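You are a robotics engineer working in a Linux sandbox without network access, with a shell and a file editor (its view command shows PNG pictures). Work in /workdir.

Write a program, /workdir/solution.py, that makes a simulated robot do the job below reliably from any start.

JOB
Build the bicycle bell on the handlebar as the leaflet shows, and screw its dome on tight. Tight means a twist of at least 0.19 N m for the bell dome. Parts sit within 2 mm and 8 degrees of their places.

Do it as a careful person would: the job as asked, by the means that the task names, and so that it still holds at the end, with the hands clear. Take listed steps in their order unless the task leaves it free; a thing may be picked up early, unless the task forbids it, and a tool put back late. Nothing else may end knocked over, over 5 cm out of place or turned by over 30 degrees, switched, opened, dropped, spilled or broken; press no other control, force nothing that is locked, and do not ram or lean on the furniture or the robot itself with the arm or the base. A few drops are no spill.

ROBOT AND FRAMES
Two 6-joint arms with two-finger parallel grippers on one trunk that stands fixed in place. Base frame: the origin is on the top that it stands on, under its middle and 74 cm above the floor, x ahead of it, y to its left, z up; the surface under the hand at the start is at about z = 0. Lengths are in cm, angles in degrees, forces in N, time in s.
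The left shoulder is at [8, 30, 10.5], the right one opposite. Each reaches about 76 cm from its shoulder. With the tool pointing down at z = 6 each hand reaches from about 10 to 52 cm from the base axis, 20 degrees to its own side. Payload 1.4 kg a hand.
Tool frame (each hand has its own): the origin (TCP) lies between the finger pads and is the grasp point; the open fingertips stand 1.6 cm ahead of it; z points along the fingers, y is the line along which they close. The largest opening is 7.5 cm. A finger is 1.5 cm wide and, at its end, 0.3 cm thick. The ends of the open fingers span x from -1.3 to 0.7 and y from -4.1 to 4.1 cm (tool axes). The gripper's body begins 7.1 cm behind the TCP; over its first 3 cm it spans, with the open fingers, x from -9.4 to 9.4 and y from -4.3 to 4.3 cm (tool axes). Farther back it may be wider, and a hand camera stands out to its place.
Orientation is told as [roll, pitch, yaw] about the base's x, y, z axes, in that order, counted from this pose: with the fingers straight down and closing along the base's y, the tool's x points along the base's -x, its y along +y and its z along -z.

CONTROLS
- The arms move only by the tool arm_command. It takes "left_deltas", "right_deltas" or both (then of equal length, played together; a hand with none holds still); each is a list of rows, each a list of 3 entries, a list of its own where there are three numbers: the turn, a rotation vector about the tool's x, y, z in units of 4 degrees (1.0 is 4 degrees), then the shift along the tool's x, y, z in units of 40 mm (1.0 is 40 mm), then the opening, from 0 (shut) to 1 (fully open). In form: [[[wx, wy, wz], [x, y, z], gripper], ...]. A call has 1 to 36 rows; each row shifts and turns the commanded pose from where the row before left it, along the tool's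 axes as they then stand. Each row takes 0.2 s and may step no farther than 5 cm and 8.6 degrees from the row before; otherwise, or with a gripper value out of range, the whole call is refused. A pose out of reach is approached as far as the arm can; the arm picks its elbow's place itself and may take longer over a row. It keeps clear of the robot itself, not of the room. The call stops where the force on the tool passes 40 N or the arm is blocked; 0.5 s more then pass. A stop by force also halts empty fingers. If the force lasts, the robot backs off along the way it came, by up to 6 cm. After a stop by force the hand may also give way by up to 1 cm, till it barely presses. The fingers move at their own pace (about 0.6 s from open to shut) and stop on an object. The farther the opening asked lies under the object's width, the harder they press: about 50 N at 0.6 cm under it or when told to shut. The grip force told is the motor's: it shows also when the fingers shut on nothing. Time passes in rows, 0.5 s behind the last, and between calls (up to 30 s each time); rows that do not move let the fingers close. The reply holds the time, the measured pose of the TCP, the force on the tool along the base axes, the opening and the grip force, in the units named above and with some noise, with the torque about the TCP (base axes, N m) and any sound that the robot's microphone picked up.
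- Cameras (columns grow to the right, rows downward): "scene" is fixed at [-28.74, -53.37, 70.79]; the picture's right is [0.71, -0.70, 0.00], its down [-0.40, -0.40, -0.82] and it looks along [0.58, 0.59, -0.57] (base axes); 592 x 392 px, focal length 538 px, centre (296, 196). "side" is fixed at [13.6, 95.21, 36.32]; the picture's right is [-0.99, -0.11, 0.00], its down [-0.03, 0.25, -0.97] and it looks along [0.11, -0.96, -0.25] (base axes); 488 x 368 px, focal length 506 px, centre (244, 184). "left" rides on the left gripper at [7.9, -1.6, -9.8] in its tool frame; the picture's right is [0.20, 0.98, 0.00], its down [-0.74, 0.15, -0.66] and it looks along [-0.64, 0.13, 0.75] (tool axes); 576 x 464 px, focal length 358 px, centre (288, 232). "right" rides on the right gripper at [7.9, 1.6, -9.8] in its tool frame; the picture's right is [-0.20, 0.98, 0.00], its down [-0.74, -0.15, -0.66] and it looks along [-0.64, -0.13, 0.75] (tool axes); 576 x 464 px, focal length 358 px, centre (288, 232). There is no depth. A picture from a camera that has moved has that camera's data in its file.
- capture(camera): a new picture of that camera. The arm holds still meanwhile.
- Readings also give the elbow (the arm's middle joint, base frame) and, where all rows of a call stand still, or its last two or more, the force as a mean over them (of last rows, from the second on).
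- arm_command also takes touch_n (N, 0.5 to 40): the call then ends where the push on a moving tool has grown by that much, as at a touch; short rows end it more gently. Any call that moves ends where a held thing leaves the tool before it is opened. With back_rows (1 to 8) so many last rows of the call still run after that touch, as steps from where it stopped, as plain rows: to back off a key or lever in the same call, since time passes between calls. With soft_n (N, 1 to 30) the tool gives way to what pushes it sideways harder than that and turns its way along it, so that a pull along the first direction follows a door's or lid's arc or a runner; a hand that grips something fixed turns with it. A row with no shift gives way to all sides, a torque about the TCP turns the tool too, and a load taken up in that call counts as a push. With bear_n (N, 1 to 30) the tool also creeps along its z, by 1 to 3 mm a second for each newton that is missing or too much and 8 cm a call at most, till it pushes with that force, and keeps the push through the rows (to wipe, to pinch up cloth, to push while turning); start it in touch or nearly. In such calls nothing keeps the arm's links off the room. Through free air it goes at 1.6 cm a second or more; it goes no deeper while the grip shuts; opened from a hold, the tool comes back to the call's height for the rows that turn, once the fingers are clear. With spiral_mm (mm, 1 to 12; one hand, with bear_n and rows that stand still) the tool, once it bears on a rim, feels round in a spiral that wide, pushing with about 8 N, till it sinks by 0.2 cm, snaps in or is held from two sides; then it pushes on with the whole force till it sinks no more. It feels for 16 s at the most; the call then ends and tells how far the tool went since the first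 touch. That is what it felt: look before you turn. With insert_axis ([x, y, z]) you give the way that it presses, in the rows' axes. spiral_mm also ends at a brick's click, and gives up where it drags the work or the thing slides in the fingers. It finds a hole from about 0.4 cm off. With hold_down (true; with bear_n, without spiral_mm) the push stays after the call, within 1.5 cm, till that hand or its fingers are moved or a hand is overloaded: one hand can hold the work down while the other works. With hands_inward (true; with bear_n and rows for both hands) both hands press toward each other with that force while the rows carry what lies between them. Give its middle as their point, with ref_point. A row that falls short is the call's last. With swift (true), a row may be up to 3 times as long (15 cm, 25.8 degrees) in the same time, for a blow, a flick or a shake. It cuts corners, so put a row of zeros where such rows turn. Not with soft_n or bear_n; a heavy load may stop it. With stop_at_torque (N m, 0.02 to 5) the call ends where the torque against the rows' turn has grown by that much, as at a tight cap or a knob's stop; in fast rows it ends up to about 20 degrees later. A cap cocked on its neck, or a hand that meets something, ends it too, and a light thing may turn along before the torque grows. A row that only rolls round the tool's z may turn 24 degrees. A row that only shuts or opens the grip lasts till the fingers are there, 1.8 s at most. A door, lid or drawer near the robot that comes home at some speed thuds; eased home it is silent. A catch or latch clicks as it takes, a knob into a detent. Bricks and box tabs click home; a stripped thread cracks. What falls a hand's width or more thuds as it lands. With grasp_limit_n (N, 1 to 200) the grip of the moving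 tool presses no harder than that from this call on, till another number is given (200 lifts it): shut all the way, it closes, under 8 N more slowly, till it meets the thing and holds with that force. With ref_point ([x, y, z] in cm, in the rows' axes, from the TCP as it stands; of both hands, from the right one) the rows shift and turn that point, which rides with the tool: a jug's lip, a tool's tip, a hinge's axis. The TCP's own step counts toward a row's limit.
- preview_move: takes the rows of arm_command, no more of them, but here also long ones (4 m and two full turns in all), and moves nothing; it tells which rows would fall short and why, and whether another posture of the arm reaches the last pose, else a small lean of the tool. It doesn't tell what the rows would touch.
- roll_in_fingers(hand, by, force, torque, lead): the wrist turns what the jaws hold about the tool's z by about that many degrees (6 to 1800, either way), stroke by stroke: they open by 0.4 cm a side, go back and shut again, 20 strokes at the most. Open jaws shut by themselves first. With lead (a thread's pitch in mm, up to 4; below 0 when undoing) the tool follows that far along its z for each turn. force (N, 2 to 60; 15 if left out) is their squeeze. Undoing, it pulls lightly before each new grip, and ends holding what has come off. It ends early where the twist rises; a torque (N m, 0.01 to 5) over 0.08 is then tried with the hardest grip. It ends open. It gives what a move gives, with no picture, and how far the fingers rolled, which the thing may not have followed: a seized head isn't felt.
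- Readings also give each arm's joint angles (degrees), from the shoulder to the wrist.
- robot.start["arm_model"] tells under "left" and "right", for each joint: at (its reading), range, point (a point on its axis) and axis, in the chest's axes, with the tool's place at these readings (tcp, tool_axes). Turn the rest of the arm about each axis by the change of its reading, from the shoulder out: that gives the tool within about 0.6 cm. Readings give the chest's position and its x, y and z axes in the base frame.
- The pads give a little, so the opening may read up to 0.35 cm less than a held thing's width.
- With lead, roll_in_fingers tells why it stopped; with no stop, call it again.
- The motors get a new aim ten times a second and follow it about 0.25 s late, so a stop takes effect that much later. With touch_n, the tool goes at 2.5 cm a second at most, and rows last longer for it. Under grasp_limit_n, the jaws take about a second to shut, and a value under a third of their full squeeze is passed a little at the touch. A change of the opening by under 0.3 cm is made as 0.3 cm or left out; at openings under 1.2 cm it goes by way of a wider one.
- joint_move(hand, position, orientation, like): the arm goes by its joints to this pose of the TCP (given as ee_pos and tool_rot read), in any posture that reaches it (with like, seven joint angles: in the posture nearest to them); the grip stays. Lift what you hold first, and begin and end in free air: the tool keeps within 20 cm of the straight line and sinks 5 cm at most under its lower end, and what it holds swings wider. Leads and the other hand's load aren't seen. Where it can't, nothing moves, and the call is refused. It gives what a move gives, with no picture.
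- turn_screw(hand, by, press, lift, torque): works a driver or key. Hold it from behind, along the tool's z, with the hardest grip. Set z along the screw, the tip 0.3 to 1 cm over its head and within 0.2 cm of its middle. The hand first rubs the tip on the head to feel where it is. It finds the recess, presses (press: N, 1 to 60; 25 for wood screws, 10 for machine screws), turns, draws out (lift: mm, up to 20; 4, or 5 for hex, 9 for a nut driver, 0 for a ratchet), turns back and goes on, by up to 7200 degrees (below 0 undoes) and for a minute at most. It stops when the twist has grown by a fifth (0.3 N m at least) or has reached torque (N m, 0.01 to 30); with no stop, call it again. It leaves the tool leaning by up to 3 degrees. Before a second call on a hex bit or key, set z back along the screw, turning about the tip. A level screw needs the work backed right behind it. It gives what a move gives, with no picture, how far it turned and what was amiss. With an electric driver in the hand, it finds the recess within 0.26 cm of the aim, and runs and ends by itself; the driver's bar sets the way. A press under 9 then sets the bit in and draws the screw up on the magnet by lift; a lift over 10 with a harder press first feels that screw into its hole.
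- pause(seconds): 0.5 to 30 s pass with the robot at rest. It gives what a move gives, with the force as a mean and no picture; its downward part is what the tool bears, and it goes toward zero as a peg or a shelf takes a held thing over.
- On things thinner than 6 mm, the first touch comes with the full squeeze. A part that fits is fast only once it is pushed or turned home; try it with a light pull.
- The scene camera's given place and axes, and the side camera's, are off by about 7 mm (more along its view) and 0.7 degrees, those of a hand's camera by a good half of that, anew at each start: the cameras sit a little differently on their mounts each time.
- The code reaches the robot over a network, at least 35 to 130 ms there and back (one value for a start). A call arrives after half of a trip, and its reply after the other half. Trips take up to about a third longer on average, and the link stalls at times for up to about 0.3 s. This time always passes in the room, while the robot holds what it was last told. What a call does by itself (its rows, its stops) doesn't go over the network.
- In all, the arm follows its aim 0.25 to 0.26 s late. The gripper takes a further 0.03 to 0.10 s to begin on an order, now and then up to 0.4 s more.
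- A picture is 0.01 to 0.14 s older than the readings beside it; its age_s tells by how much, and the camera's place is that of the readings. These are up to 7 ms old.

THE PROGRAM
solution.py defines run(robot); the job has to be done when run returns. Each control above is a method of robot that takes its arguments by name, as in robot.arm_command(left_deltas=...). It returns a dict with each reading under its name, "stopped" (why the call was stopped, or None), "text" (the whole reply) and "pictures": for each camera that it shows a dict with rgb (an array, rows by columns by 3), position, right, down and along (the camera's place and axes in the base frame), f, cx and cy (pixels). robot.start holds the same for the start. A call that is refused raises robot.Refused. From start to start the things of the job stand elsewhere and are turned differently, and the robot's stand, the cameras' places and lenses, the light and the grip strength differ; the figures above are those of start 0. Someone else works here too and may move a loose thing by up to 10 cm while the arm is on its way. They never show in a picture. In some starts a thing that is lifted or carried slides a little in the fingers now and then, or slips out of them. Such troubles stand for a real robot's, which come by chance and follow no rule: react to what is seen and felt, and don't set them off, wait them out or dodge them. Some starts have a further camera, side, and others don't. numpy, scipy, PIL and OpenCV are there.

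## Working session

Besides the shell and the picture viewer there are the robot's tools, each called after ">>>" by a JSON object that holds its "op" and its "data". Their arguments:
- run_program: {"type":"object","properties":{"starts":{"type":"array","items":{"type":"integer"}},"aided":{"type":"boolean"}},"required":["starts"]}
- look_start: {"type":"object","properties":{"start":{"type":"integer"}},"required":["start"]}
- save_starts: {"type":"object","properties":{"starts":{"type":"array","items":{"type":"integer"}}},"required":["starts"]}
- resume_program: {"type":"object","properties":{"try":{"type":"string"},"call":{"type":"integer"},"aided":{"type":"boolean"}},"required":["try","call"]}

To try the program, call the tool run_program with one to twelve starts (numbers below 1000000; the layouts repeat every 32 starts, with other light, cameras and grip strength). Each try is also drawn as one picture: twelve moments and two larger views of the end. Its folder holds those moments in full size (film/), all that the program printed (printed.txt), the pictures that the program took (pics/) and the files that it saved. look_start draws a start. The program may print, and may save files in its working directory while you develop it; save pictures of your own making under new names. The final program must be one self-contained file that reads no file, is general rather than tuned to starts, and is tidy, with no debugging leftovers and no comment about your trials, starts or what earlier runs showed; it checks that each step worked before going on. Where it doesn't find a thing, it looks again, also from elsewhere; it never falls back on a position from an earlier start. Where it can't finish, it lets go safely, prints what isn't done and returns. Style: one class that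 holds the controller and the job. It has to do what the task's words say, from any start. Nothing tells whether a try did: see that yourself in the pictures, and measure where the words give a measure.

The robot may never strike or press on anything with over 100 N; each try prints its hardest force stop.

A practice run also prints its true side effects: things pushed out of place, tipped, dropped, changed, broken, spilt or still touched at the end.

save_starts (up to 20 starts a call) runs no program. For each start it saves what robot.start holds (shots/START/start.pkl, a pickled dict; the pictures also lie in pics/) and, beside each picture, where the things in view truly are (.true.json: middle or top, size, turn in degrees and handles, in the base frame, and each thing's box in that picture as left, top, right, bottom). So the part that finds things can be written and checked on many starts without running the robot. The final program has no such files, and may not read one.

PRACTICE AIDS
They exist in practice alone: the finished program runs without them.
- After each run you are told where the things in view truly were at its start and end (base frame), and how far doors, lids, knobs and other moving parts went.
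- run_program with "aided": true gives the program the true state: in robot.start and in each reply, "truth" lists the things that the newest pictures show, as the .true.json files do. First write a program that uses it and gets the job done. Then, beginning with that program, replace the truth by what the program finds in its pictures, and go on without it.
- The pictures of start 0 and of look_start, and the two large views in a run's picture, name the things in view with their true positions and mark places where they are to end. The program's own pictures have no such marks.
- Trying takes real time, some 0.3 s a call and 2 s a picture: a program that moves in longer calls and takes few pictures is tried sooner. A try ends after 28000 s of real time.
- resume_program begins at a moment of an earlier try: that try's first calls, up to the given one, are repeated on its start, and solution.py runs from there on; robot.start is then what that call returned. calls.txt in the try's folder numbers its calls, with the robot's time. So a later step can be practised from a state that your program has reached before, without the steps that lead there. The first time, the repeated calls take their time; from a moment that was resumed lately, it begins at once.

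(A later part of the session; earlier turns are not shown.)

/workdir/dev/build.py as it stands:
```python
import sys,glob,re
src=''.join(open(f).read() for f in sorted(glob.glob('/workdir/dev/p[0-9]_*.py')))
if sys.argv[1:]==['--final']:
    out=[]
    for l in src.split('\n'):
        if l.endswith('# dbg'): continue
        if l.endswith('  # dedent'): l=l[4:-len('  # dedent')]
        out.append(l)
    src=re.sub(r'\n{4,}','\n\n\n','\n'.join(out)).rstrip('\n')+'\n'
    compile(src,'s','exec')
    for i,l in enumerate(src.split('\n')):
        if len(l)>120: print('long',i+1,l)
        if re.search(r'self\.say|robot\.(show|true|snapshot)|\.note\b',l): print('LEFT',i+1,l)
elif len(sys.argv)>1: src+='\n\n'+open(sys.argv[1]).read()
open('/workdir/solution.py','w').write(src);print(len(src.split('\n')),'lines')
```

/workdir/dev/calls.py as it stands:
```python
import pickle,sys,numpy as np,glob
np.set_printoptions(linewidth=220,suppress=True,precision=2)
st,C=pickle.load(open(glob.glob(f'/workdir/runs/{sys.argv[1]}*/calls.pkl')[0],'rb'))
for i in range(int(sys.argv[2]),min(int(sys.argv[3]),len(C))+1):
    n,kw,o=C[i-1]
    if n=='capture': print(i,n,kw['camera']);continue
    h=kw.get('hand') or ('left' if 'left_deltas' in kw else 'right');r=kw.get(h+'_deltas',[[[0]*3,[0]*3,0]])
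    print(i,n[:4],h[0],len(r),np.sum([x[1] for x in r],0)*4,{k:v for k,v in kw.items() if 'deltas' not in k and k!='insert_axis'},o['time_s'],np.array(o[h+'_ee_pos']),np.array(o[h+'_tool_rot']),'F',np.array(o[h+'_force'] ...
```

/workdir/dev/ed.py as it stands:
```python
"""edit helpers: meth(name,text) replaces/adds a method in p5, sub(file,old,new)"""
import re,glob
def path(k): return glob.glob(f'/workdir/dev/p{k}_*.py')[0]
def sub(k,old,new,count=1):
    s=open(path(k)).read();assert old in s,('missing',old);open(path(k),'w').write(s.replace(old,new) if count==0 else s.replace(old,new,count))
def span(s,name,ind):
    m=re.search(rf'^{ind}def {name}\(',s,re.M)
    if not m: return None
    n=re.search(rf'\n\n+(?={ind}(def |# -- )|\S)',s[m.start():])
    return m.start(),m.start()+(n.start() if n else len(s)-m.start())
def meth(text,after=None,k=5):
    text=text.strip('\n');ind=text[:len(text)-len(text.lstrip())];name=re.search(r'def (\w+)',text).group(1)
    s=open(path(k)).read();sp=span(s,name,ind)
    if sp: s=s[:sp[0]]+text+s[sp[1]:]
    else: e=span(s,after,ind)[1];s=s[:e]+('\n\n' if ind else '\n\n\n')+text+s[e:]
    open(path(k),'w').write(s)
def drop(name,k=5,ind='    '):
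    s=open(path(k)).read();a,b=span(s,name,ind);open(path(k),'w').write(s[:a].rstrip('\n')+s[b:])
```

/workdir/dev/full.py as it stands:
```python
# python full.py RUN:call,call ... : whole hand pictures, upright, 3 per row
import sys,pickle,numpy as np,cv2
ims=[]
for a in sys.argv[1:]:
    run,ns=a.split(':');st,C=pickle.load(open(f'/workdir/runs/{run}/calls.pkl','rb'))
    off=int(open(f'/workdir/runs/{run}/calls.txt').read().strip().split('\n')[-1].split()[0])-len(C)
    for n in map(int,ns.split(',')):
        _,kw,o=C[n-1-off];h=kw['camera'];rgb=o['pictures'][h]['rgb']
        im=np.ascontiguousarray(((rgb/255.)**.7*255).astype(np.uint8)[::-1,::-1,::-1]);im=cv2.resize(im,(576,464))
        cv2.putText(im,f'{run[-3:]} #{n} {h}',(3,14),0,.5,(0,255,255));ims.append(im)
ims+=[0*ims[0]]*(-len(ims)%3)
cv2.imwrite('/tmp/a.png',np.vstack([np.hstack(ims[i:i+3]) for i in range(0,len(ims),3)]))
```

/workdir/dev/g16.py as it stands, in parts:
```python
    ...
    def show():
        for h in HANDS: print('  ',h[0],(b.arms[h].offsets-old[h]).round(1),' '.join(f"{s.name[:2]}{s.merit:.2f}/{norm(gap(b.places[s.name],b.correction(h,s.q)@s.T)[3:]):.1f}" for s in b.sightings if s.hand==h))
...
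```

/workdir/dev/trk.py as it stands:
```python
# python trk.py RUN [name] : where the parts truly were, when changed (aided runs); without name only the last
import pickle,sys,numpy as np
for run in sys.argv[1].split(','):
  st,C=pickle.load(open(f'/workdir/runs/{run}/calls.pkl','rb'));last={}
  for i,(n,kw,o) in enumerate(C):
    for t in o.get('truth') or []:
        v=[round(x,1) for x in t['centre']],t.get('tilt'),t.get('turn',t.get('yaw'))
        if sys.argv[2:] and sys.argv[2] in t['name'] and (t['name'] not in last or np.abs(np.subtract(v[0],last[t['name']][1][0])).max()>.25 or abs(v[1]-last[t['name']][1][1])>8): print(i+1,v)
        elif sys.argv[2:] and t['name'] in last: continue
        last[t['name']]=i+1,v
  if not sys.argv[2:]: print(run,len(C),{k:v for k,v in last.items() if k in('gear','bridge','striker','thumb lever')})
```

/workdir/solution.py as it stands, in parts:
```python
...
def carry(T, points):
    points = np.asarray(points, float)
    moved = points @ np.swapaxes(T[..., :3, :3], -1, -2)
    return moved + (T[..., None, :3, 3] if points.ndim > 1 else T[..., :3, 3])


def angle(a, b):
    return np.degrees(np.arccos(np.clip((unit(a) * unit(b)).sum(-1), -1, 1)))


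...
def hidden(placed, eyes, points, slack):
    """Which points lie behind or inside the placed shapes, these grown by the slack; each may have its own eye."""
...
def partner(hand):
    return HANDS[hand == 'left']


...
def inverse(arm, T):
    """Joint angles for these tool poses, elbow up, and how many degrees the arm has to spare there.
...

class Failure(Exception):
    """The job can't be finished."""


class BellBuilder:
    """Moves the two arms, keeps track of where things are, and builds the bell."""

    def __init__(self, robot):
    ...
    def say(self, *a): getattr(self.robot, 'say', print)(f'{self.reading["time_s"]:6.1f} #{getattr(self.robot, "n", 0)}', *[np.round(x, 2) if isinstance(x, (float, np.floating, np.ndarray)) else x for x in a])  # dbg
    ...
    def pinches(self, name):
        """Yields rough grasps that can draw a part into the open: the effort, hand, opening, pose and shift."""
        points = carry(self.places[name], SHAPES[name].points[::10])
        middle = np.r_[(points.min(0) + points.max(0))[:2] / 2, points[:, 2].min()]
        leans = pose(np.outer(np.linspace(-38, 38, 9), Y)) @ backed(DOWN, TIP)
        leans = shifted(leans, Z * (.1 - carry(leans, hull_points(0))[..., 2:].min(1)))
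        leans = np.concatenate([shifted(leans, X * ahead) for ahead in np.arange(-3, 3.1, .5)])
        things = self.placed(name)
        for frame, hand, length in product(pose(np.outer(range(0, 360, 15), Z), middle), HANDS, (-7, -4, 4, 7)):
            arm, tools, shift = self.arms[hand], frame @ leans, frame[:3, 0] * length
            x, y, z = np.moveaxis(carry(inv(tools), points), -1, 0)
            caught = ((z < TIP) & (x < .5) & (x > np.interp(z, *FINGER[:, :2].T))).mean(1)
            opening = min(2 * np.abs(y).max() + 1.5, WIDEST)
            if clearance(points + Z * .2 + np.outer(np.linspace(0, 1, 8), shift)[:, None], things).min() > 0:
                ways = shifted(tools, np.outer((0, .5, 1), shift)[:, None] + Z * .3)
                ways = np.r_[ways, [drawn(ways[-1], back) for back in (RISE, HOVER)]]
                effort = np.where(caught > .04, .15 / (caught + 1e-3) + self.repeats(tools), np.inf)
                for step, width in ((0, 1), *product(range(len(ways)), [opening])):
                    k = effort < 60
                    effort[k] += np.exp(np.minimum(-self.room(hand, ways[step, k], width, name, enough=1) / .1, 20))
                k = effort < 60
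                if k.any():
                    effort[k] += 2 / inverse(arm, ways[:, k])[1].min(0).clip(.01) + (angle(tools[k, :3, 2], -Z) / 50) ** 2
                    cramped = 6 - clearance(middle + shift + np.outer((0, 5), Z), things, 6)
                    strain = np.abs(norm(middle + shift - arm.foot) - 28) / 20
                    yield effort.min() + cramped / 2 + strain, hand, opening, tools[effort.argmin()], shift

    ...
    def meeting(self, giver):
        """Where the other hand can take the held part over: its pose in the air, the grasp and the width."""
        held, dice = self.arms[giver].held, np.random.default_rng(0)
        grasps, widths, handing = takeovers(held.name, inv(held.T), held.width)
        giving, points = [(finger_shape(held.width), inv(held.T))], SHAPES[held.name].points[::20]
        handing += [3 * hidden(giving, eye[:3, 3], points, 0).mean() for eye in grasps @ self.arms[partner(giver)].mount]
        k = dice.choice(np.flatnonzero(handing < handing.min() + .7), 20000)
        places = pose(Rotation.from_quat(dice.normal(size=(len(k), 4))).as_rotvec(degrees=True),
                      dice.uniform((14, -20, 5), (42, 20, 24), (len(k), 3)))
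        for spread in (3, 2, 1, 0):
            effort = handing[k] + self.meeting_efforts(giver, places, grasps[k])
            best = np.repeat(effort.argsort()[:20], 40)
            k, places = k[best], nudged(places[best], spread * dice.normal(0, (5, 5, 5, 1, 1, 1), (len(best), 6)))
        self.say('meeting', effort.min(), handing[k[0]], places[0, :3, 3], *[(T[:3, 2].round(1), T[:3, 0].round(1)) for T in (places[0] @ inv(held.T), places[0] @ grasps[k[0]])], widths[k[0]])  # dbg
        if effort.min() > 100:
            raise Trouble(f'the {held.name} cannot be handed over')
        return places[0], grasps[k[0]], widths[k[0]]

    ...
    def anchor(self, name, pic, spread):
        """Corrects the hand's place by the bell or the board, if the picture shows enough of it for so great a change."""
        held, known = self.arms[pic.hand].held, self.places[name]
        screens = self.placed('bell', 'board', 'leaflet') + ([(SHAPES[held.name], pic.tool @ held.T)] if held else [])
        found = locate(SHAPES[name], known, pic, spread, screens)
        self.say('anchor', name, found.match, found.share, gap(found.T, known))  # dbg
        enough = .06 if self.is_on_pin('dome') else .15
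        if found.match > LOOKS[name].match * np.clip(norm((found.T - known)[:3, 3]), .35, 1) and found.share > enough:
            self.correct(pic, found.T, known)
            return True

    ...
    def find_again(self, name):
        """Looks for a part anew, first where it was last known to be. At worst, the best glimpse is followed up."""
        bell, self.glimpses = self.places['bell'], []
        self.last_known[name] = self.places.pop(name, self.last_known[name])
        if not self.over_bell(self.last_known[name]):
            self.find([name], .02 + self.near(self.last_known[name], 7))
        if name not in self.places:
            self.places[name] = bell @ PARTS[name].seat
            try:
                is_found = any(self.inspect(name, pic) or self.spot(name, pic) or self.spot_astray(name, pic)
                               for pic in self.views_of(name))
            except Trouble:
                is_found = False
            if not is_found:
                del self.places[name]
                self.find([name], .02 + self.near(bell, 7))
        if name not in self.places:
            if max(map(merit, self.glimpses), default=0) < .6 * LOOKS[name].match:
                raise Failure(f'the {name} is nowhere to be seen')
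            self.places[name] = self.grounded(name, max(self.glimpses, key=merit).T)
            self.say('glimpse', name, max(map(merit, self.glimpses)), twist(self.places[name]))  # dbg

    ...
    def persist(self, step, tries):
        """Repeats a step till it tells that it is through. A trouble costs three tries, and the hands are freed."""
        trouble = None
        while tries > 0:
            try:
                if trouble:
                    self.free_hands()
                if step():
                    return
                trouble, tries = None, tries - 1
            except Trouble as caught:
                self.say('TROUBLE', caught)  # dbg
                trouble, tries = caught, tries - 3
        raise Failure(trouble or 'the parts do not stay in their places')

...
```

```bash
cd /workdir/dev; cat > ed53.py <<'E'
from ed import *
sub(5,'''class Failure(Exception):
    """The job can't be finished."""

''','''class Failure(Exception):
    """The job can't be finished."""


TROUBLES = Trouble, LookupError, ValueError  # a search may also be left with nothing to choose from

''')
sub(5,'''            except Trouble:
                self.last_known[name]''','''            except TROUBLES:
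                self.last_known[name]''')
sub(5,'''            except Trouble as caught:
                self.say('TROUBLE', caught)  # dbg
''','''            except TROUBLES as caught:
                self.say('TROUBLE', caught if isinstance(caught, Trouble) else __import__('traceback').format_exc())  # dbg
''')
sub(5,'''                    effort[k] += 2 / inverse(arm, ways[:, k])[1].min(0).clip(.01) + (angle(tools[k, :3, 2], -Z) / 50) ** 2
''','''                    tilt = angle(tools[k, :3, 2], -Z)
                    effort[k] += 2 / inverse(arm, ways[:, k])[1].min(0).clip(.01) + (tilt / 50) ** 2
''')
sub(5,'''        handing += [3 * hidden(giving, eye[:3, 3], points, 0).mean() for eye in grasps @ self.arms[partner(giver)].mount]
''','''        eyes = carry(grasps, self.arms[partner(giver)].mount[:3, 3])
        handing += [3 * hidden(giving, eye, points, 0).mean() for eye in eyes]
''')
sub(5,"Corrects the hand's place by the bell or the board, if the picture shows enough of it for so great a change.","Corrects the hand's place by the bell or the board; the greater the change, the clearer it has to show.")
E
python ed53.py; python build.py --final; cat > unused.py <<'E'
import ast,collections
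t=ast.parse(open('/workdir/solution.py').read())
use=collections.Counter()
for n in ast.walk(t):
    if isinstance(n,ast.Name) and isinstance(n.ctx,ast.Load): use[n.id]+=1
    if isinstance(n,ast.Attribute) and isinstance(n.ctx,ast.Load): use[n.attr]+=1
for n in ast.walk(t):
    if isinstance(n,ast.FunctionDef):
        if not use[n.name]: print('func',n.name)
        loc=collections.Counter(m.id for m in ast.walk(n) if isinstance(m,ast.Name) and isinstance(m.ctx,ast.Load))
        for a in n.args.args:
            if not loc[a.arg]: print('arg',n.name,a.arg)
        for m in ast.walk(n):
            if isinstance(m,ast.Name) and isinstance(m.ctx,ast.Store) and not loc[m.id] and m.id!='_': print('local',n.name,m.id)
    if isinstance(n,ast.Call) and getattr(n.func,'id','')=='NS':
        for k in n.keywords:
            if k.arg and not use[k.arg]: print('field',k.arg)
    if isinstance(n,ast.Attribute) and isinstance(n.ctx,ast.Store) and not use[n.attr]: print('attr',n.attr)
for n in t.body:
    if isinstance(n,ast.Assign):
        for m in ast.walk(n):
            if isinstance(m,ast.Name) and isinstance(m.ctx,ast.Store) and not use[m.id]: print('const',m.id)
    if isinstance(n,(ast.Import,ast.ImportFrom)):
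        for a in n.names:
            if not use[a.asname or a.name]: print('import',a.name)
E
python unused.py; python build.py; rm -f ../runs/04[0134]_*/state*.pkl.x
```

```text
1938 lines
func __init__
1994 lines
```

```bash
cd /workdir/runs; du -sh 044_* | tail -3; rm -f 044_start11[0-589]/state*.pkl 044_start12[1-9]/state*.pkl; df -h /workdir | tail -1
```

```text
1.5G	044_start122
1.3G	044_start124
1.2G	044_start125
/dev/vda        252G   23G   59G  29% /
```

>>> {"op": "run_program", "data": {"starts": [408,440,472,391,423,425,457,403,416,417,426,434], "aided": true}}

```text
start 408: the program ran to its end; ended at 653 s after 399 calls; force stops 0; side effects: none; picture: runs/046_start408/film.png
truly, at the start (base frame, cm): thumb lever middle [20.1, -6.0, 0.7], turned -113.0 degrees; gear middle [18.4, 15.0, 2.0], turned -100.0 degrees; bridge middle [11.4, 8.7, 2.2], turned -100.0 degrees; striker middle [29.3, -3.1, 0.7], turned -91.0 degrees; bell dome middle [15.8, -15.9, 1.3], turned 31.0 degrees; bell leaflet middle [48.0, 7.8, 13.3], turned -102.0 degrees; bell parts board middle [14.8, 11.6, 1.1], turned -100.0 degrees
truly, at the end (base frame, cm): thumb lever middle [23.1, -6.8, 7.9], turned -89.0 degrees; gear middle [25.5, -4.7, 7.6], turned 94.0 degrees; bridge middle [24.5, -5.5, 8.3], turned -137.0 degrees; striker middle [25.5, -6.0, 8.4], turned 91.0 degrees; bell dome middle [25.5, -6.0, 9.1], turned -167.0 degrees; bell parts board middle [14.8, 11.6, 1.1], turned -100.0 degrees; bell leaflet middle [48.0, 7.8, 13.3], turned -102.0 degrees; blue plug middle [15.2, 75.0, 0.8], turned 0.0 degrees

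start 440: the program ran to its end; ended at 712 s after 441 calls; force stops 0; side effects: none; picture: runs/046_start440/film.png
truly, at the start (base frame, cm): thumb lever middle [20.1, -6.0, 0.7], turned -113.0 degrees; gear middle [18.4, 15.0, 2.0], turned -100.0 degrees; bridge middle [11.4, 8.7, 2.2], turned -100.0 degrees; striker middle [29.3, -3.1, 0.7], turned -91.0 degrees; bell dome middle [15.8, -15.9, 1.3], turned 31.0 degrees; bell leaflet middle [48.0, 7.8, 13.3], turned -102.0 degrees; bell parts board middle [14.8, 11.6, 1.1], turned -100.0 degrees
truly, at the end (base frame, cm): thumb lever middle [23.1, -6.8, 7.9], turned -87.0 degrees; gear middle [25.5, -4.6, 7.6], turned 96.0 degrees; bridge middle [24.5, -5.5, 8.3], turned -137.0 degrees; striker middle [25.5, -6.0, 8.4], turned 90.0 degrees; bell dome middle [25.5, -6.0, 9.1], turned -167.0 degrees; bell parts board middle [14.7, 11.6, 1.1], turned -100.0 degrees; bell leaflet middle [48.0, 7.8, 13.3], turned -102.0 degrees; blue plug middle [15.2, 75.0, 0.8], turned 0.0 degrees
 273.7 #186 TROUBLE the striker is not between the fingers

start 472: the program ran to its end; ended at 1049 s after 626 calls; force stops 0; side effects: none; picture: runs/046_start472/film.png
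truly, at the start (base frame, cm): thumb lever middle [20.1, -6.0, 0.7], turned -113.0 degrees; gear middle [18.4, 15.0, 2.0], turned -100.0 degrees; bridge middle [11.4, 8.7, 2.2], turned -100.0 degrees; striker middle [29.3, -3.1, 0.7], turned -91.0 degrees; bell dome middle [15.8, -15.9, 1.3], turned 31.0 degrees; bell leaflet middle [48.0, 7.8, 13.3], turned -102.0 degrees; bell parts board middle [14.8, 11.6, 1.1], turned -100.0 degrees
truly, at the end (base frame, cm): thumb lever middle [23.1, -6.8, 7.9], turned -90.0 degrees; gear middle [25.5, -4.7, 7.6], turned -23.0 degrees; bridge middle [24.6, -5.5, 8.3], turned -137.0 degrees; striker middle [25.5, -6.0, 8.4], turned -92.0 degrees; bell dome middle [25.5, -6.0, 9.1], turned 69.0 degrees; bell parts board middle [14.7, 11.6, 1.1], turned -100.0 degrees; bell leaflet middle [48.0, 7.8, 13.3], turned -102.0 degrees
  86.6 #30 TROUBLE the lever is no longer where it was
   [96 arm_command] STOP stopped in row 9 (right hand): the held thing left the tool; the commanded pose is now the measured one []
 191.7 #96 TROUBLE the lever has slipped out of the fingers
 212.1 #101 TROUBLE the lever lies out of reach
   [207 arm_command] STOP stopped in row 5 (left hand): the held thing left the tool; the commanded pose is now the measured one []
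 401.5 #207 TROUBLE the gear has slipped out of the fingers
   [507 arm_command] STOP stopped in row 6 (right hand): the held thing left the tool; the commanded pose is now the measured one []
 820.0 #507 TROUBLE the dome has slipped out of the fingers

start 391: the program ran to its end; ended at 795 s after 501 calls; force stops 0; side effects: none; picture: runs/046_start391/film.png
truly, at the start (base frame, cm): thumb lever middle [21.9, 23.9, 1.9], turned -26.0 degrees; gear middle [30.5, 21.7, 2.0], turned -93.0 degrees; bridge middle [24.3, 14.5, 2.2], turned -93.0 degrees; striker middle [26.9, -12.3, 0.7], turned 39.0 degrees; bell dome middle [30.9, -34.3, 1.3], turned -24.0 degrees; bell leaflet middle [58.5, 21.7, 13.3], turned -83.0 degrees; bell parts board middle [27.3, 17.8, 1.1], turned -93.0 degrees
truly, at the end (base frame, cm): thumb lever middle [28.1, -6.8, 7.9], turned -88.0 degrees; bridge middle [29.6, -5.5, 8.3], turned 42.0 degrees; striker middle [30.5, -6.0, 8.4], turned 90.0 degrees; bell dome middle [30.5, -6.0, 9.1], turned -126.0 degrees; bell parts board middle [27.3, 17.8, 1.1], turned -93.0 degrees; bell leaflet middle [58.5, 21.7, 13.3], turned -83.0 degrees; blue plug middle [20.2, 75.0, 0.8], turned 0.0 degrees; white plug middle [11.2, 75.1, 0.6], turned 0.0 degrees
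 120.5 #60 TROUBLE the lever has turned too far in the fingers
   [377 arm_command] STOP stopped in row 6 (right hand): the held thing left the tool; the commanded pose is now the measured one []
 544.1 #377 TROUBLE the dome has slipped out of the fingers

start 423: the program ran to its end; ended at 753 s after 456 calls; force stops 0; side effects: none; picture: runs/046_start423/film.png
truly, at the start (base frame, cm): thumb lever middle [21.9, 23.9, 1.9], turned -26.0 degrees; gear middle [30.5, 21.7, 2.0], turned -93.0 degrees; bridge middle [24.3, 14.5, 2.2], turned -93.0 degrees; striker middle [26.9, -12.3, 0.7], turned 39.0 degrees; bell dome middle [30.9, -34.3, 1.3], turned -24.0 degrees; bell leaflet middle [58.5, 21.7, 13.3], turned -83.0 degrees; bell parts board middle [27.3, 17.8, 1.1], turned -93.0 degrees
truly, at the end (base frame, cm): thumb lever middle [28.1, -6.7, 7.9], turned -90.0 degrees; gear middle [30.5, -4.7, 7.6], turned 80.0 degrees; bridge middle [29.5, -5.5, 8.3], turned 43.0 degrees; striker middle [30.5, -6.0, 8.4], turned 91.0 degrees; bell dome middle [30.5, -6.0, 9.1], turned -160.0 degrees; bell parts board middle [27.0, 18.1, 1.1], turned -93.0 degrees; bell leaflet middle [58.5, 21.7, 13.3], turned -83.0 degrees
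 298.9 #208 TROUBLE the striker is not between the fingers

start 425: the program ran to its end; ended at 973 s after 541 calls; force stops 1, the hardest at 40 N; side effects: none; picture: runs/046_start425/film.png
truly, at the start (base frame, cm): thumb lever middle [37.1, -1.9, 0.7], turned -112.0 degrees; gear middle [20.8, 17.8, 2.0], turned -99.0 degrees; bridge middle [13.9, 11.3, 2.2], turned -99.0 degrees; striker middle [14.4, 24.2, 0.8], turned -88.0 degrees; bell dome middle [19.1, -0.8, 1.3], turned 41.0 degrees; bell leaflet middle [56.4, 11.0, 13.3], turned -74.0 degrees; bell parts board middle [17.3, 14.3, 1.1], turned -99.0 degrees
truly, at the end (base frame, cm): thumb lever middle [28.1, -11.7, 7.9], turned -92.0 degrees; gear middle [30.5, -9.7, 7.6], turned -77.0 degrees; bridge middle [29.5, -10.5, 8.3], turned -137.0 degrees; striker middle [30.5, -11.0, 8.4], turned 90.0 degrees; bell dome middle [30.5, -11.0, 9.1], turned -125.0 degrees; bell parts board middle [17.1, 14.1, 1.1], turned -98.0 degrees; blue plug middle [20.2, 70.0, 0.8], turned 0.0 degrees; white plug middle [11.2, 70.1, 0.6], turned 0.0 degrees; bell leaflet middle [56.4, 11.0, 13.3], turned -74.0 degrees
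 431.4 #289 TROUBLE the left hand has run into something
   [306 arm_command] STOP stopped in row 3 (left hand): the force on the tool passed its limit at 40 N (the readings are from after the stop); the commanded pose is now the measured one []
 489.8 #306 TROUBLE stopped in row 3 (left hand): the force on the tool passed its limit at 40 N (the readings are from after the stop); the commanded pose is now the measured one
 552.6 #323 TROUBLE the striker lies out of reach

start 457: the program ran to its end; ended at 1386 s after 646 calls; force stops 0; side effects: none; picture: runs/046_start457/film.png
truly, at the start (base frame, cm): thumb lever middle [37.1, -1.9, 0.7], turned -112.0 degrees; gear middle [20.8, 17.8, 2.0], turned -99.0 degrees; bridge middle [13.9, 11.3, 2.2], turned -99.0 degrees; striker middle [14.4, 24.2, 0.8], turned -88.0 degrees; bell dome middle [19.1, -0.8, 1.3], turned 41.0 degrees; bell leaflet middle [56.4, 11.0, 13.3], turned -74.0 degrees; bell parts board middle [17.3, 14.3, 1.1], turned -99.0 degrees
truly, at the end (base frame, cm): thumb lever middle [28.1, -11.7, 7.9], turned -90.0 degrees; gear middle [30.5, -9.6, 7.6], turned -79.0 degrees; bridge middle [29.5, -10.5, 8.3], turned -137.0 degrees; striker middle [30.5, -11.0, 8.4], turned 90.0 degrees; bell dome middle [30.5, -11.0, 9.1], turned -129.0 degrees; bell parts board middle [17.2, 14.3, 1.1], turned -99.0 degrees; blue plug middle [20.2, 70.0, 0.8], turned 0.0 degrees; bell leaflet middle [56.4, 11.0, 13.3], turned -74.0 degrees
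 907.1 #394 TROUBLE the striker could not be measured
 962.4 #410 TROUBLE the striker lies out of reach

start 403: the program ran to its end; ended at 699 s after 460 calls; force stops 0; side effects: none; picture: runs/046_start403/film.png
truly, at the start (base frame, cm): thumb lever middle [24.1, 9.4, 0.7], turned 164.0 degrees; gear middle [51.9, 28.7, 2.0], turned -137.0 degrees; bridge middle [42.5, 27.8, 2.2], turned -137.0 degrees; striker middle [51.4, 38.9, 0.7], turned -47.0 degrees; bell dome middle [9.4, 12.5, 1.3], turned -99.0 degrees; bell parts board middle [47.0, 28.2, 1.1], turned -137.0 degrees; bell leaflet middle [70.1, 6.3, 13.3], turned -141.0 degrees
truly, at the end (base frame, cm): thumb lever middle [29.2, 10.7, 7.9], turned -135.0 degrees; gear middle [32.4, 10.5, 7.6], turned -12.0 degrees; bridge middle [31.1, 10.6, 8.3], turned 178.0 degrees; striker middle [31.4, 9.6, 8.4], turned -135.0 degrees; bell dome middle [31.5, 9.5, 9.1], turned -10.0 degrees; bell parts board middle [47.0, 28.2, 1.1], turned -137.0 degrees

start 416: the program ran to its end; ended at 697 s after 423 calls; force stops 0; side effects: none; picture: runs/046_start416/film.png
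truly, at the start (base frame, cm): thumb lever middle [39.3, -10.0, 0.7], turned 24.0 degrees; gear middle [24.2, 14.8, 2.0], turned -93.0 degrees; bridge middle [18.1, 7.6, 2.2], turned -93.0 degrees; striker middle [23.6, 0.9, 0.7], turned -114.0 degrees; bell dome middle [22.8, -19.9, 1.3], turned 95.0 degrees; bell leaflet middle [50.1, 27.8, 13.3], turned -89.0 degrees; bell parts board middle [21.0, 10.9, 1.1], turned -93.0 degrees
truly, at the end (base frame, cm): thumb lever middle [28.1, -6.8, 7.9], turned -88.0 degrees; gear middle [30.5, -4.6, 7.6], turned -96.0 degrees; bridge middle [29.5, -5.5, 8.3], turned 42.0 degrees; striker middle [30.5, -6.0, 8.4], turned 91.0 degrees; bell dome middle [30.5, -6.0, 9.1], turned 162.0 degrees; bell leaflet middle [50.1, 27.8, 13.3], turned -89.0 degrees; bell parts board middle [21.0, 10.9, 1.1], turned -93.0 degrees; white plug middle [11.2, 75.1, 0.6], turned 0.0 degrees

start 417: the program ran to its end; ended at 643 s after 422 calls; force stops 0; side effects: none; picture: runs/046_start417/film.png
truly, at the start (base frame, cm): thumb lever middle [12.5, 21.0, 0.7], turned 4.0 degrees; gear middle [35.7, 23.8, 2.0], turned -108.0 degrees; bridge middle [27.8, 18.5, 2.2], turned -108.0 degrees; striker middle [32.0, 32.9, 0.7], turned -36.0 degrees; bell dome middle [23.1, -29.6, 1.3], turned -157.0 degrees; bell parts board middle [31.6, 20.9, 1.1], turned -108.0 degrees; bell leaflet middle [54.9, 12.2, 13.3], turned -86.0 degrees
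truly, at the end (base frame, cm): thumb lever middle [23.1, -1.8, 7.9], turned -89.0 degrees; gear middle [25.5, 0.3, 7.6], turned 162.0 degrees; bridge middle [24.5, -0.5, 8.3], turned -137.0 degrees; striker middle [25.5, -1.0, 8.4], turned -90.0 degrees; bell dome middle [25.5, -1.0, 9.1], turned 63.0 degrees; bell parts board middle [31.6, 20.9, 1.1], turned -108.0 degrees; bell leaflet middle [54.9, 12.2, 13.3], turned -86.0 degrees

start 426: the program ran to its end; ended at 608 s after 420 calls; force stops 0; side effects: none; picture: runs/046_start426/film.png
truly, at the start (base frame, cm): thumb lever middle [10.0, 16.2, 0.7], turned -137.0 degrees; gear middle [25.3, 21.1, 2.0], turned -79.0 degrees; bridge middle [21.1, 12.6, 2.2], turned -79.0 degrees; striker middle [29.9, 27.8, 0.7], turned -166.0 degrees; bell dome middle [35.4, -16.0, 1.3], turned -92.0 degrees; bell leaflet middle [47.4, 24.2, 13.3], turned -89.0 degrees; bell parts board middle [23.2, 16.6, 1.1], turned -79.0 degrees
truly, at the end (base frame, cm): thumb lever middle [18.1, -6.8, 7.9], turned -88.0 degrees; gear middle [20.5, -4.7, 7.6], turned 161.0 degrees; bridge middle [19.5, -5.5, 8.3], turned 42.0 degrees; striker middle [20.5, -6.0, 8.4], turned -91.0 degrees; bell dome middle [20.5, -6.0, 9.1], turned -30.0 degrees; bell parts board middle [23.2, 16.7, 1.1], turned -78.0 degrees; bell leaflet middle [47.4, 24.2, 13.3], turned -89.0 degrees; blue plug middle [10.2, 75.0, 0.8], turned 0.0 degrees

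start 434: the program ran to its end; ended at 773 s after 538 calls; force stops 0; side effects: none; picture: runs/046_start434/film.png
truly, at the start (base frame, cm): thumb lever middle [39.6, 28.0, 0.7], turned -179.0 degrees; gear middle [31.3, 23.8, 2.0], turned -91.0 degrees; bridge middle [25.4, 16.4, 2.2], turned -91.0 degrees; striker middle [37.4, 3.0, 0.7], turned 74.0 degrees; bell dome middle [44.2, -24.4, 1.3], turned 9.0 degrees; bell parts board middle [28.2, 19.9, 1.1], turned -91.0 degrees; bell leaflet middle [59.2, 6.2, 13.3], turned -81.0 degrees
truly, at the end (base frame, cm): thumb lever middle [28.1, -6.8, 7.9], turned -90.0 degrees; gear middle [30.5, -4.6, 7.6], turned 85.0 degrees; bridge middle [29.5, -5.5, 8.3], turned -137.0 degrees; striker middle [30.5, -6.0, 8.4], turned 90.0 degrees; bell dome middle [30.5, -6.0, 9.1], turned -98.0 degrees; bell parts board middle [28.2, 19.9, 1.1], turned -91.0 degrees; blue plug middle [20.2, 75.0, 0.8], turned 0.0 degrees
   [86 arm_command] STOP stopped in row 16 (right hand): the held thing left the tool; the commanded pose is now the measured one []
 166.1 #86 TROUBLE the lever has slipped out of the fingers
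```

```bash
cd /workdir/runs; for r in 046_start425 046_start457; do echo; grep -E "SHORT|TROUBLE|==|plan|drag|spotted striker|STOP|route|bent|hover|close" $r/log.txt | sed -n '/advance striker/,/check striker/p' | cut -c1-180 | awk '{k=$3; if(k=="SHORT"){c++; if(c>2) next} else c=0; print}' | head -60; done; cd ../dev; python trk.py 046_start425 striker | tail -12;  python trk.py 046_start457 striker | tail -14
```

```text
 394.1 #283 == advance striker
 394.1 #283 no plan inf inf
 405.6 #285 spotted striker 0.51 1.0 [ -2.94   1.69 -86.56  13.36  25.28   0.09]
 405.6 #285 no plan 72.63 69.28
 405.6 #285 drag striker 6.36 60.0 left 5.43 [6.06 3.5  0.  ] [-9.94 37.12 28.88 15.04 26.38  1.63]
 431.4 #289 TROUBLE the left hand has run into something
 437.6 #293 spotted striker 0.76 1.0 [ -5.96  -6.18 -86.65  14.15  24.48   0.34]
 437.6 #293 == check bridge
 445.1 #297 == check lever
 445.1 #298 == advance striker
 445.1 #298 no plan inf inf
 458.5 #300 spotted striker 0.71 0.41 [-131.06  122.73   -0.7    13.78   27.63    1.42]
 458.5 #300 no plan inf inf
 458.5 #300 drag striker 2.91 60.0 left 5.72 [6.76 1.81 0.  ] [-4.97 37.78 14.44 14.73 27.88  1.62]
   [306 arm_command] STOP stopped in row 3 (left hand): the force on the tool passed its limit at 40 N (the readings are from after the stop); the commanded pose is now the measure
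 489.8 #306 TROUBLE stopped in row 3 (left hand): the force on the tool passed its limit at 40 N (the readings are from after the stop); the commanded pose is now the measured one
 495.8 #310 spotted striker 0.76 1.0 [ -7.21  -6.29 -86.55  14.23  24.44   0.54]
 495.8 #310 == check bridge
 502.9 #314 == check lever
 502.9 #315 == advance striker
 502.9 #315 no plan inf inf
 518.5 #317 spotted striker 0.61 1.0 [ -5.86  -2.14 -87.43  13.36  25.03   0.25]
 518.5 #317 no plan inf inf
 518.5 #317 drag striker 7.39 60.0 left 5.41 [6.06 3.5  0.  ] [-9.94 37.12 28.88 15.   26.33  1.64]
 548.3 #322 spotted striker 0.5 1.0 [ -0.58  -0.6  -87.88  14.09  24.72   0.26]
 552.6 #323 no plan 64.97 62.2
 552.6 #323 drag striker inf 60.0 inf inf inf 
 552.6 #323 TROUBLE the striker lies out of reach
 565.9 #327 spotted striker 0.7 1.0 [ -2.9   -6.92 -86.05  14.28  24.62   0.13]
 565.9 #327 == check bridge
 574.0 #331 == check lever
 574.0 #332 == advance striker
 574.0 #332 no plan inf inf
 588.9 #334 spotted striker 0.69 1.0 [ -6.22  -4.77 -86.14  13.67  24.59   0.77]
 588.9 #334 no plan inf inf
 588.9 #334 drag striker 6.31 60.0 left 5.43 [6.06 3.5  0.  ] [-9.94 37.12 28.88 15.36 26.63  1.63]
 617.1 #339 spotted striker 0.55 1.0 [ -3.27  -1.25 -87.62  14.05  24.69   0.31]
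 621.5 #340 plan striker left stop 26 total 28.24 efforts 25.46 0.82 pick [-0.62 30.    2.3  14.71 24.69  2.49] put [ 23.51  23.51 -87.75  29.5   38.77   2.39] w 4.29
 621.5 #340 drag striker 8.17 12.73 left 5.41 [6.06 3.5  0.  ] [-9.94 37.12 28.88 15.7  25.66  1.73]
 653.2 #350 dragging 1.91 [-0.1   0.07 -0.32  0.12  0.05 -0.22]
 663.4 #355 spotted striker 0.8 1.0 [ -2.72  -1.96 -95.79  20.51  26.38   0.9 ]
 663.4 #355 plan striker left stop 1 total 1.2 efforts 0.56 0.64 pick [ 0.81 15.99 -5.77 20.77 26.74  2.29] put [  24.79    0.41 -176.41   30.95  -10.21    9.98] w 4.29
 669.9 #357 hover striker [ 0.87  0.87 -0.25 -0.6  -0.04  0.   -0.01  0.03] 1.0 [ 0.31 -0.42 -1.55  0.2   0.03  0.17]
 684.0 #369 close striker [0.62 0.63] 1.0 [ 0.13  0.23  0.17  0.03  0.03 -0.  ]
 728.4 #412 == check striker

 345.2 #241 == advance striker
 345.2 #241 no plan inf inf
 365.4 #245 spotted striker 0.53 1.0 [ -5.04  -4.65 -86.01  13.78  24.7    0.74]
 365.4 #245 no plan inf inf
 365.4 #245 drag striker 4.19 60.0 left 5.43 [6.06 3.5  0.  ] [-9.94 37.12 28.88 15.45 26.7   1.65]
 391.5 #250 spotted striker 0.64 0.57 [ 2.23  7.64 91.51 13.94 24.69  0.27]
 395.0 #251 plan striker left stop 26 total 21.27 efforts 18.5 0.82 pick [-3.8  36.25  0.71 14.83 24.81  2.33] put [ 23.51  23.51 -87.75  29.5   38.77   2.39] w 4.29
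 395.0 #251 drag striker 6.93 9.25 left 5.4 [6.06 3.5  0.  ] [-9.94 37.12 28.88 15.71 25.72  1.63]
 412.0 #255 spotted striker 0.56 1.0 [ -8.61  -3.97 -86.79  14.01  24.59   0.4 ]
 420.8 #260 dragging 0.0 [ 0.3  -0.37 -0.19  0.19  0.35 -0.32]
 465.6 #275 tight route [0.81 0.81 0.81 0.81 0.81 7.91 0.81 0.81 0.81 0.81 0.81 7.91]
 857.8 #388 spotted striker 0.58 1.0 [ -0.92  21.95 116.06  14.08  24.29   0.86]
 857.8 #388 plan striker left stop 29 total 19.9 efforts 17.06 0.82 pick [ -2.55  25.86 -65.73  15.27  22.42   2.69] put [ 23.51  23.51 -87.75  29.5   37.28   2.3 ] w 1.25
 857.8 #388 drag striker 61.49 8.53 left 4.78 [ 1.04  3.86 -0.  ] [   8.7     6.68 -104.73   14.14   24.28    1.76]
 877.3 #390 hover striker [  0.55   0.68 -15.69   6.06  -2.04  -0.09  -0.19   0.72] 1.0 [-16.7    6.59   0.21  -0.04  -0.27   0.71]
 877.3 #390 plan striker left stop 15 total 4.43 efforts 2.18 0.76 pick [-26.79  13.25 -66.56  15.46  23.14   2.89] put [  26.1     6.99 -148.02   15.75   -9.51    2.4 ] w 1.25
 892.5 #392 hover striker [ 0.59  0.73 10.23  2.42 -4.27 -0.    0.46  0.3 ] 1.0 [11.45  1.87 -2.62  0.01  0.5   0.56]
 892.5 #392 plan striker left stop 15 total 3.8 efforts 1.66 0.65 pick [-17.57  22.01 -66.61  14.77  24.3    2.27] put [  26.1     6.99 -148.02   17.07   -8.75    2.26] w 1.16
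 907.1 #394 hover striker [ 0.6   0.65  2.84  3.88 -2.27 -0.04  0.24  0.34] 1.0 [ 0.07 -0.74  1.04 -0.04 -0.2   0.38]
 907.1 #394 spotted striker 0.65 1.0 [  5.1   22.33 115.6   13.93  24.03   0.75]
 907.1 #394 TROUBLE the striker could not be measured
 911.1 #396 tight route [ 1.1   1.1   1.12  9.77 18.75 23.23  4.55  4.55  4.55  4.55 10.86 19.11]
 911.1 #396 bent 6 0.0 20
 916.4 #398 tight route [0.81 0.81 0.81 0.81 0.81 7.96 0.81 0.81 0.81 0.81 0.81 7.96]
 925.9 #400 spotted striker 0.63 1.0 [  6.55  21.12 112.57  14.    24.29   0.9 ]
 925.9 #400 == check bridge
 934.5 #404 == check lever
 934.5 #405 == advance striker
 934.5 #405 plan striker left stop 29 total 20.43 efforts 17.57 0.84 pick [ -1.26  32.16 -69.32  14.59  23.68   2.35] put [ 23.51  23.51 -87.75  29.5   38.8    2.16] w 1.16
 962.4 #410 spotted striker 0.52 1.0 [  3.67  17.44 115.29  13.53  23.52  -0.67]
 962.4 #410 no plan 55.03 52.18
 962.4 #410 drag striker 61.65 60.0 left 4.05 [ 0.  4. -0.] [ 14.91  14.91 -89.1   14.15  24.42   1.87]
 962.4 #410 TROUBLE the striker lies out of reach
 979.5 #413 spotted striker 0.63 1.0 [ 10.46  15.53 111.11  13.91  23.98   0.43]
 979.5 #413 == check bridge
 989.0 #417 == check lever
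 989.0 #418 == advance striker
 989.0 #418 plan striker left stop 2 total 4.97 efforts 2.37 0.98 pick [  4.05  35.64 -70.15  14.17  24.96   2.61] put [ 0.   30.   -0.   12.18 -7.    2.3 ] w 1.25
1008.3 #421 hover striker [  0.49   0.67 -24.14  -0.24   1.98   0.05  -0.39   0.63] 1.0 [-24.49   1.68   8.26  -0.03  -0.52   0.41]
1008.3 #421 plan striker left stop 15 total 6.76 efforts 4.51 0.76 pick [-25.55  12.68 -66.24  15.45  23.12   2.91] put [  26.1     6.99 -148.02   15.75   -9.51    2.4 ] w 1.25
1008.3 #421 drag striker 61.07 2.26 left 5.26 [3.5  6.06 0.  ] [-4.97  8.61 59.86 14.3  24.34  1.76]
1025.9 #423 hover striker [ 0.57  0.72 11.48  3.34 -4.96 -0.01  0.53  0.37] 1.0 [12.52  2.62 -3.1  -0.01  0.54  0.61]
1025.9 #423 plan striker left stop 15 total 5.69 efforts 3.56 0.65 pick [-15.75  22.76 -66.5   14.76  24.29   2.27] put [  26.1     6.99 -148.02   17.07   -8.75    2.26] w 1.16
1039.5 #425 hover striker [ 0.59  0.63  1.77  5.84 -2.51 -0.08  0.21  0.39] 1.0 [-0.22 -0.52  0.92 -0.05 -0.24  0.36]
1056.6 #437 close striker [0.6  0.67] 1.0 [-0.37 -0.51  0.54 -0.   -0.07  0.01]
1075.3 #453 == advance striker
1075.3 #453 plan striker right stop 1 total 0.48 efforts 0.17 0.32 pick [  8.37  -4.84 119.63  17.72  -8.52   2.34] put [  0.13  -8.     1.85  31.11 -10.15  10.04] w 4.29
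1089.1 #456 hover striker [ 0.51  0.51 -0.01  0.93  0.63  0.   -0.05  0.07] 1.0 [ 0.37  0.33 -0.64  0.21 -0.01  0.19]
1101.8 #467 close striker [0.54 0.55] 1.0 [ 0.18  0.04  0.21 -0.02  0.07  0.  ]
1139.9 #507 == check striker
376 ([21.4, 26.0, 3.8], 1, -98.0)
377 ([30.6, -10.9, 12.0], 2, 90.0)
378 ([30.5, -11.1, 10.9], 1, 90.0)
386 ([30.8, -10.9, 11.0], 1, 90.0)
392 ([30.6, -11.0, 11.3], 2, 90.0)
393 ([30.5, -11.0, 11.0], 1, 90.0)
395 ([30.5, -10.9, 10.6], 2, 90.0)
397 ([30.5, -11.0, 10.3], 2, 90.0)
398 ([30.5, -11.0, 10.0], 2, 90.0)
402 ([30.5, -11.0, 9.6], 2, 90.0)
404 ([30.5, -11.0, 9.0], 2, 90.0)
406 ([30.5, -11.0, 8.6], 2, 90.0)
444 ([17.0, -8.8, 4.1], 7, -152.0)
446 ([17.3, -8.9, 0.7], 5, -152.0)
475 ([17.3, -9.2, 3.6], 0, -152.0)
476 ([30.3, -11.2, 12.2], 0, 90.0)
477 ([30.4, -11.2, 11.1], 1, 90.0)
479 ([30.6, -10.9, 11.3], 0, 90.0)
485 ([30.3, -11.1, 11.0], 2, 90.0)
491 ([30.6, -11.0, 10.7], 1, 90.0)
493 ([30.6, -11.0, 10.3], 2, 90.0)
494 ([30.5, -11.0, 10.0], 2, 90.0)
495 ([30.5, -11.0, 9.7], 2, 90.0)
497 ([30.5, -11.0, 9.2], 2, 90.0)
499 ([30.5, -11.0, 8.8], 2, 90.0)
501 ([30.5, -11.0, 8.4], 2, 90.0)
```

```bash
cd /workdir/dev; python calls.py 046_start425 283 310 | cut -c1-200; python full.py 046_start425:285,287,293,300,302,310
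```

```text
283 capture right
284 arm_ r 12 [-22.67  -8.89   2.17] {} 405.6 [18.68  9.42 10.73] [-16.2  -2.6 151.5] F [ 0.7 -0.6 -0.6] T [ 0.01 -0.02  0.  ] 7.49 0.0 
285 capture right
286 arm_ r 30 [49.04 -9.66 -6.37] {} 425.2 [ 20.84 -34.24  13.88] [  0.    3.4 -18.6] F [-0.5  0.6  0. ] T [0.   0.05 0.01] 7.49 0.0 
287 arm_ l 10 [-1.18 -2.49  9.92] {} 428.0 [23.13 30.34  4.93] [-2.3 36.3 28.7] F [ 0.  -0.3  0. ] T [-0.03 -0.02 -0.02] 5.4 0.1 
288 capture left
289 arm_ l 13 [2.57 0.06 5.83] {} 431.4 [19.61 27.94  1.89] [-3.3 34.9 29.5] F [13.3  5.7 13.6] T [ 0.39  0.23 -0.37] 5.4 0.0 
290 arm_ l 1 [0 0 0] {} 432.3 [19.44 27.67  1.9 ] [-3.5 35.5 29.3] F [3.8 1.8 4.1] T [ 0.12  0.01 -0.16] 5.98 0.0 
291 arm_ l 5 [ 0.44 -0.15 -3.34] {} 433.9 [19.85 28.12  4.55] [-2.5 38.1 30.1] F [ 1.6  0.2 -0.8] T [-0.04 -0.06  0.  ] 5.98 0.0 
292 arm_ l 12 [ 9.63 -9.81 -6.74] {} 437.6 [19.19 15.65 13.32] [-2.4  1.8 34.6] F [-1.2  0.5 -1.6] T [-0.02 -0.01  0.  ] 7.49 0.1 
293 capture left
294 capture left
295 arm_ l 10 [-11.05  14.04  -1.55] {} 441.8 [23.17 33.87 14.1 ] [-1.5 -2.  14.4] F [-0.1 -0.1 -0.4] T [ 0.05 -0.01 -0.02] 7.49 0.1 
296 arm_ r 13 [ 1.75 23.93 -0.79] {} 445.1 [ 29.57 -11.69  13.93] [ -3.4   2.4 -34.1] F [-0.7 -0.3  0.1] T [-0.01  0.03  0.02] 7.49 0.0 
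297 capture right
298 capture right
299 arm_ r 20 [ 4.19 22.49  4.6 ] {} 458.5 [18.64  9.48 10.71] [  0.5 -16.4  70.4] F [ 0.1 -1.   0.2] T [0.01 0.   0.01] 7.49 0.1 
300 capture right
301 arm_ r 25 [ 25.12 -44.34  -6.67] {} 479.5 [ 21.36 -34.19  14.13] [  0.    2.8 -18.9] F [0.3 0.6 1.1] T [ 0.    0.   -0.02] 7.49 0.1 
302 arm_ l 10 [-1.62 -4.09  9.71] {} 482.3 [23.32 29.21  4.97] [-2.5 37.1 14.4] F [ 0.8 -0.8  0.1] T [ 0.   -0.03 -0.01] 5.69 0.0 
303 capture left
304 arm_ l 12 [2.16 0.31 5.65] {} 485.4 [19.8  28.23  1.81] [-2.8 34.2 13.8] F [6.5 1.6 8.1] T [ 0.25 -0.06 -0.23] 5.69 0.0 
305 capture left
306 arm_ l 11 [4.08 0.29 3.  ] {} 489.8 [19.06 28.08  1.81] [-2.5 34.7 13.9] F [ 0.1 -0.2  0.9] T [ 0.04 -0.01  0.02] 5.69 0.1 stopped in row 3 (left hand): the force on the tool passed its limit at 4
307 arm_ l 1 [0 0 0] {} 490.7 [19.06 28.03  1.82] [-2.6 34.7 13.9] F [ 0.4 -1.2  0.7] T [ 0.   -0.01 -0.03] 6.3 0.0 
308 arm_ l 5 [ 0.43 -0.14 -3.35] {} 492.3 [20.46 28.24  4.7 ] [-2.6 35.  14. ] F [-0.6 -0.2 -0.7] T [ 0.   -0.05  0.03] 6.3 0.0 
309 arm_ l 12 [ 4.97 -7.74 -8.19] {} 495.8 [22.57 19.58 13.33] [-2.1  1.9 49.5] F [-0.1  0.2  0.2] T [-0.03  0.01  0.02] 7.49 0.0 
310 capture leftTraceback (most recent call last):
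  File "/workdir/dev/full.py", line 8, in <module>
    _,kw,o=C[n-1-off];h=kw['camera'];rgb=o['pictures'][h]['rgb']
                        ~~^^^^^^^^^^
KeyError: 'camera'
```

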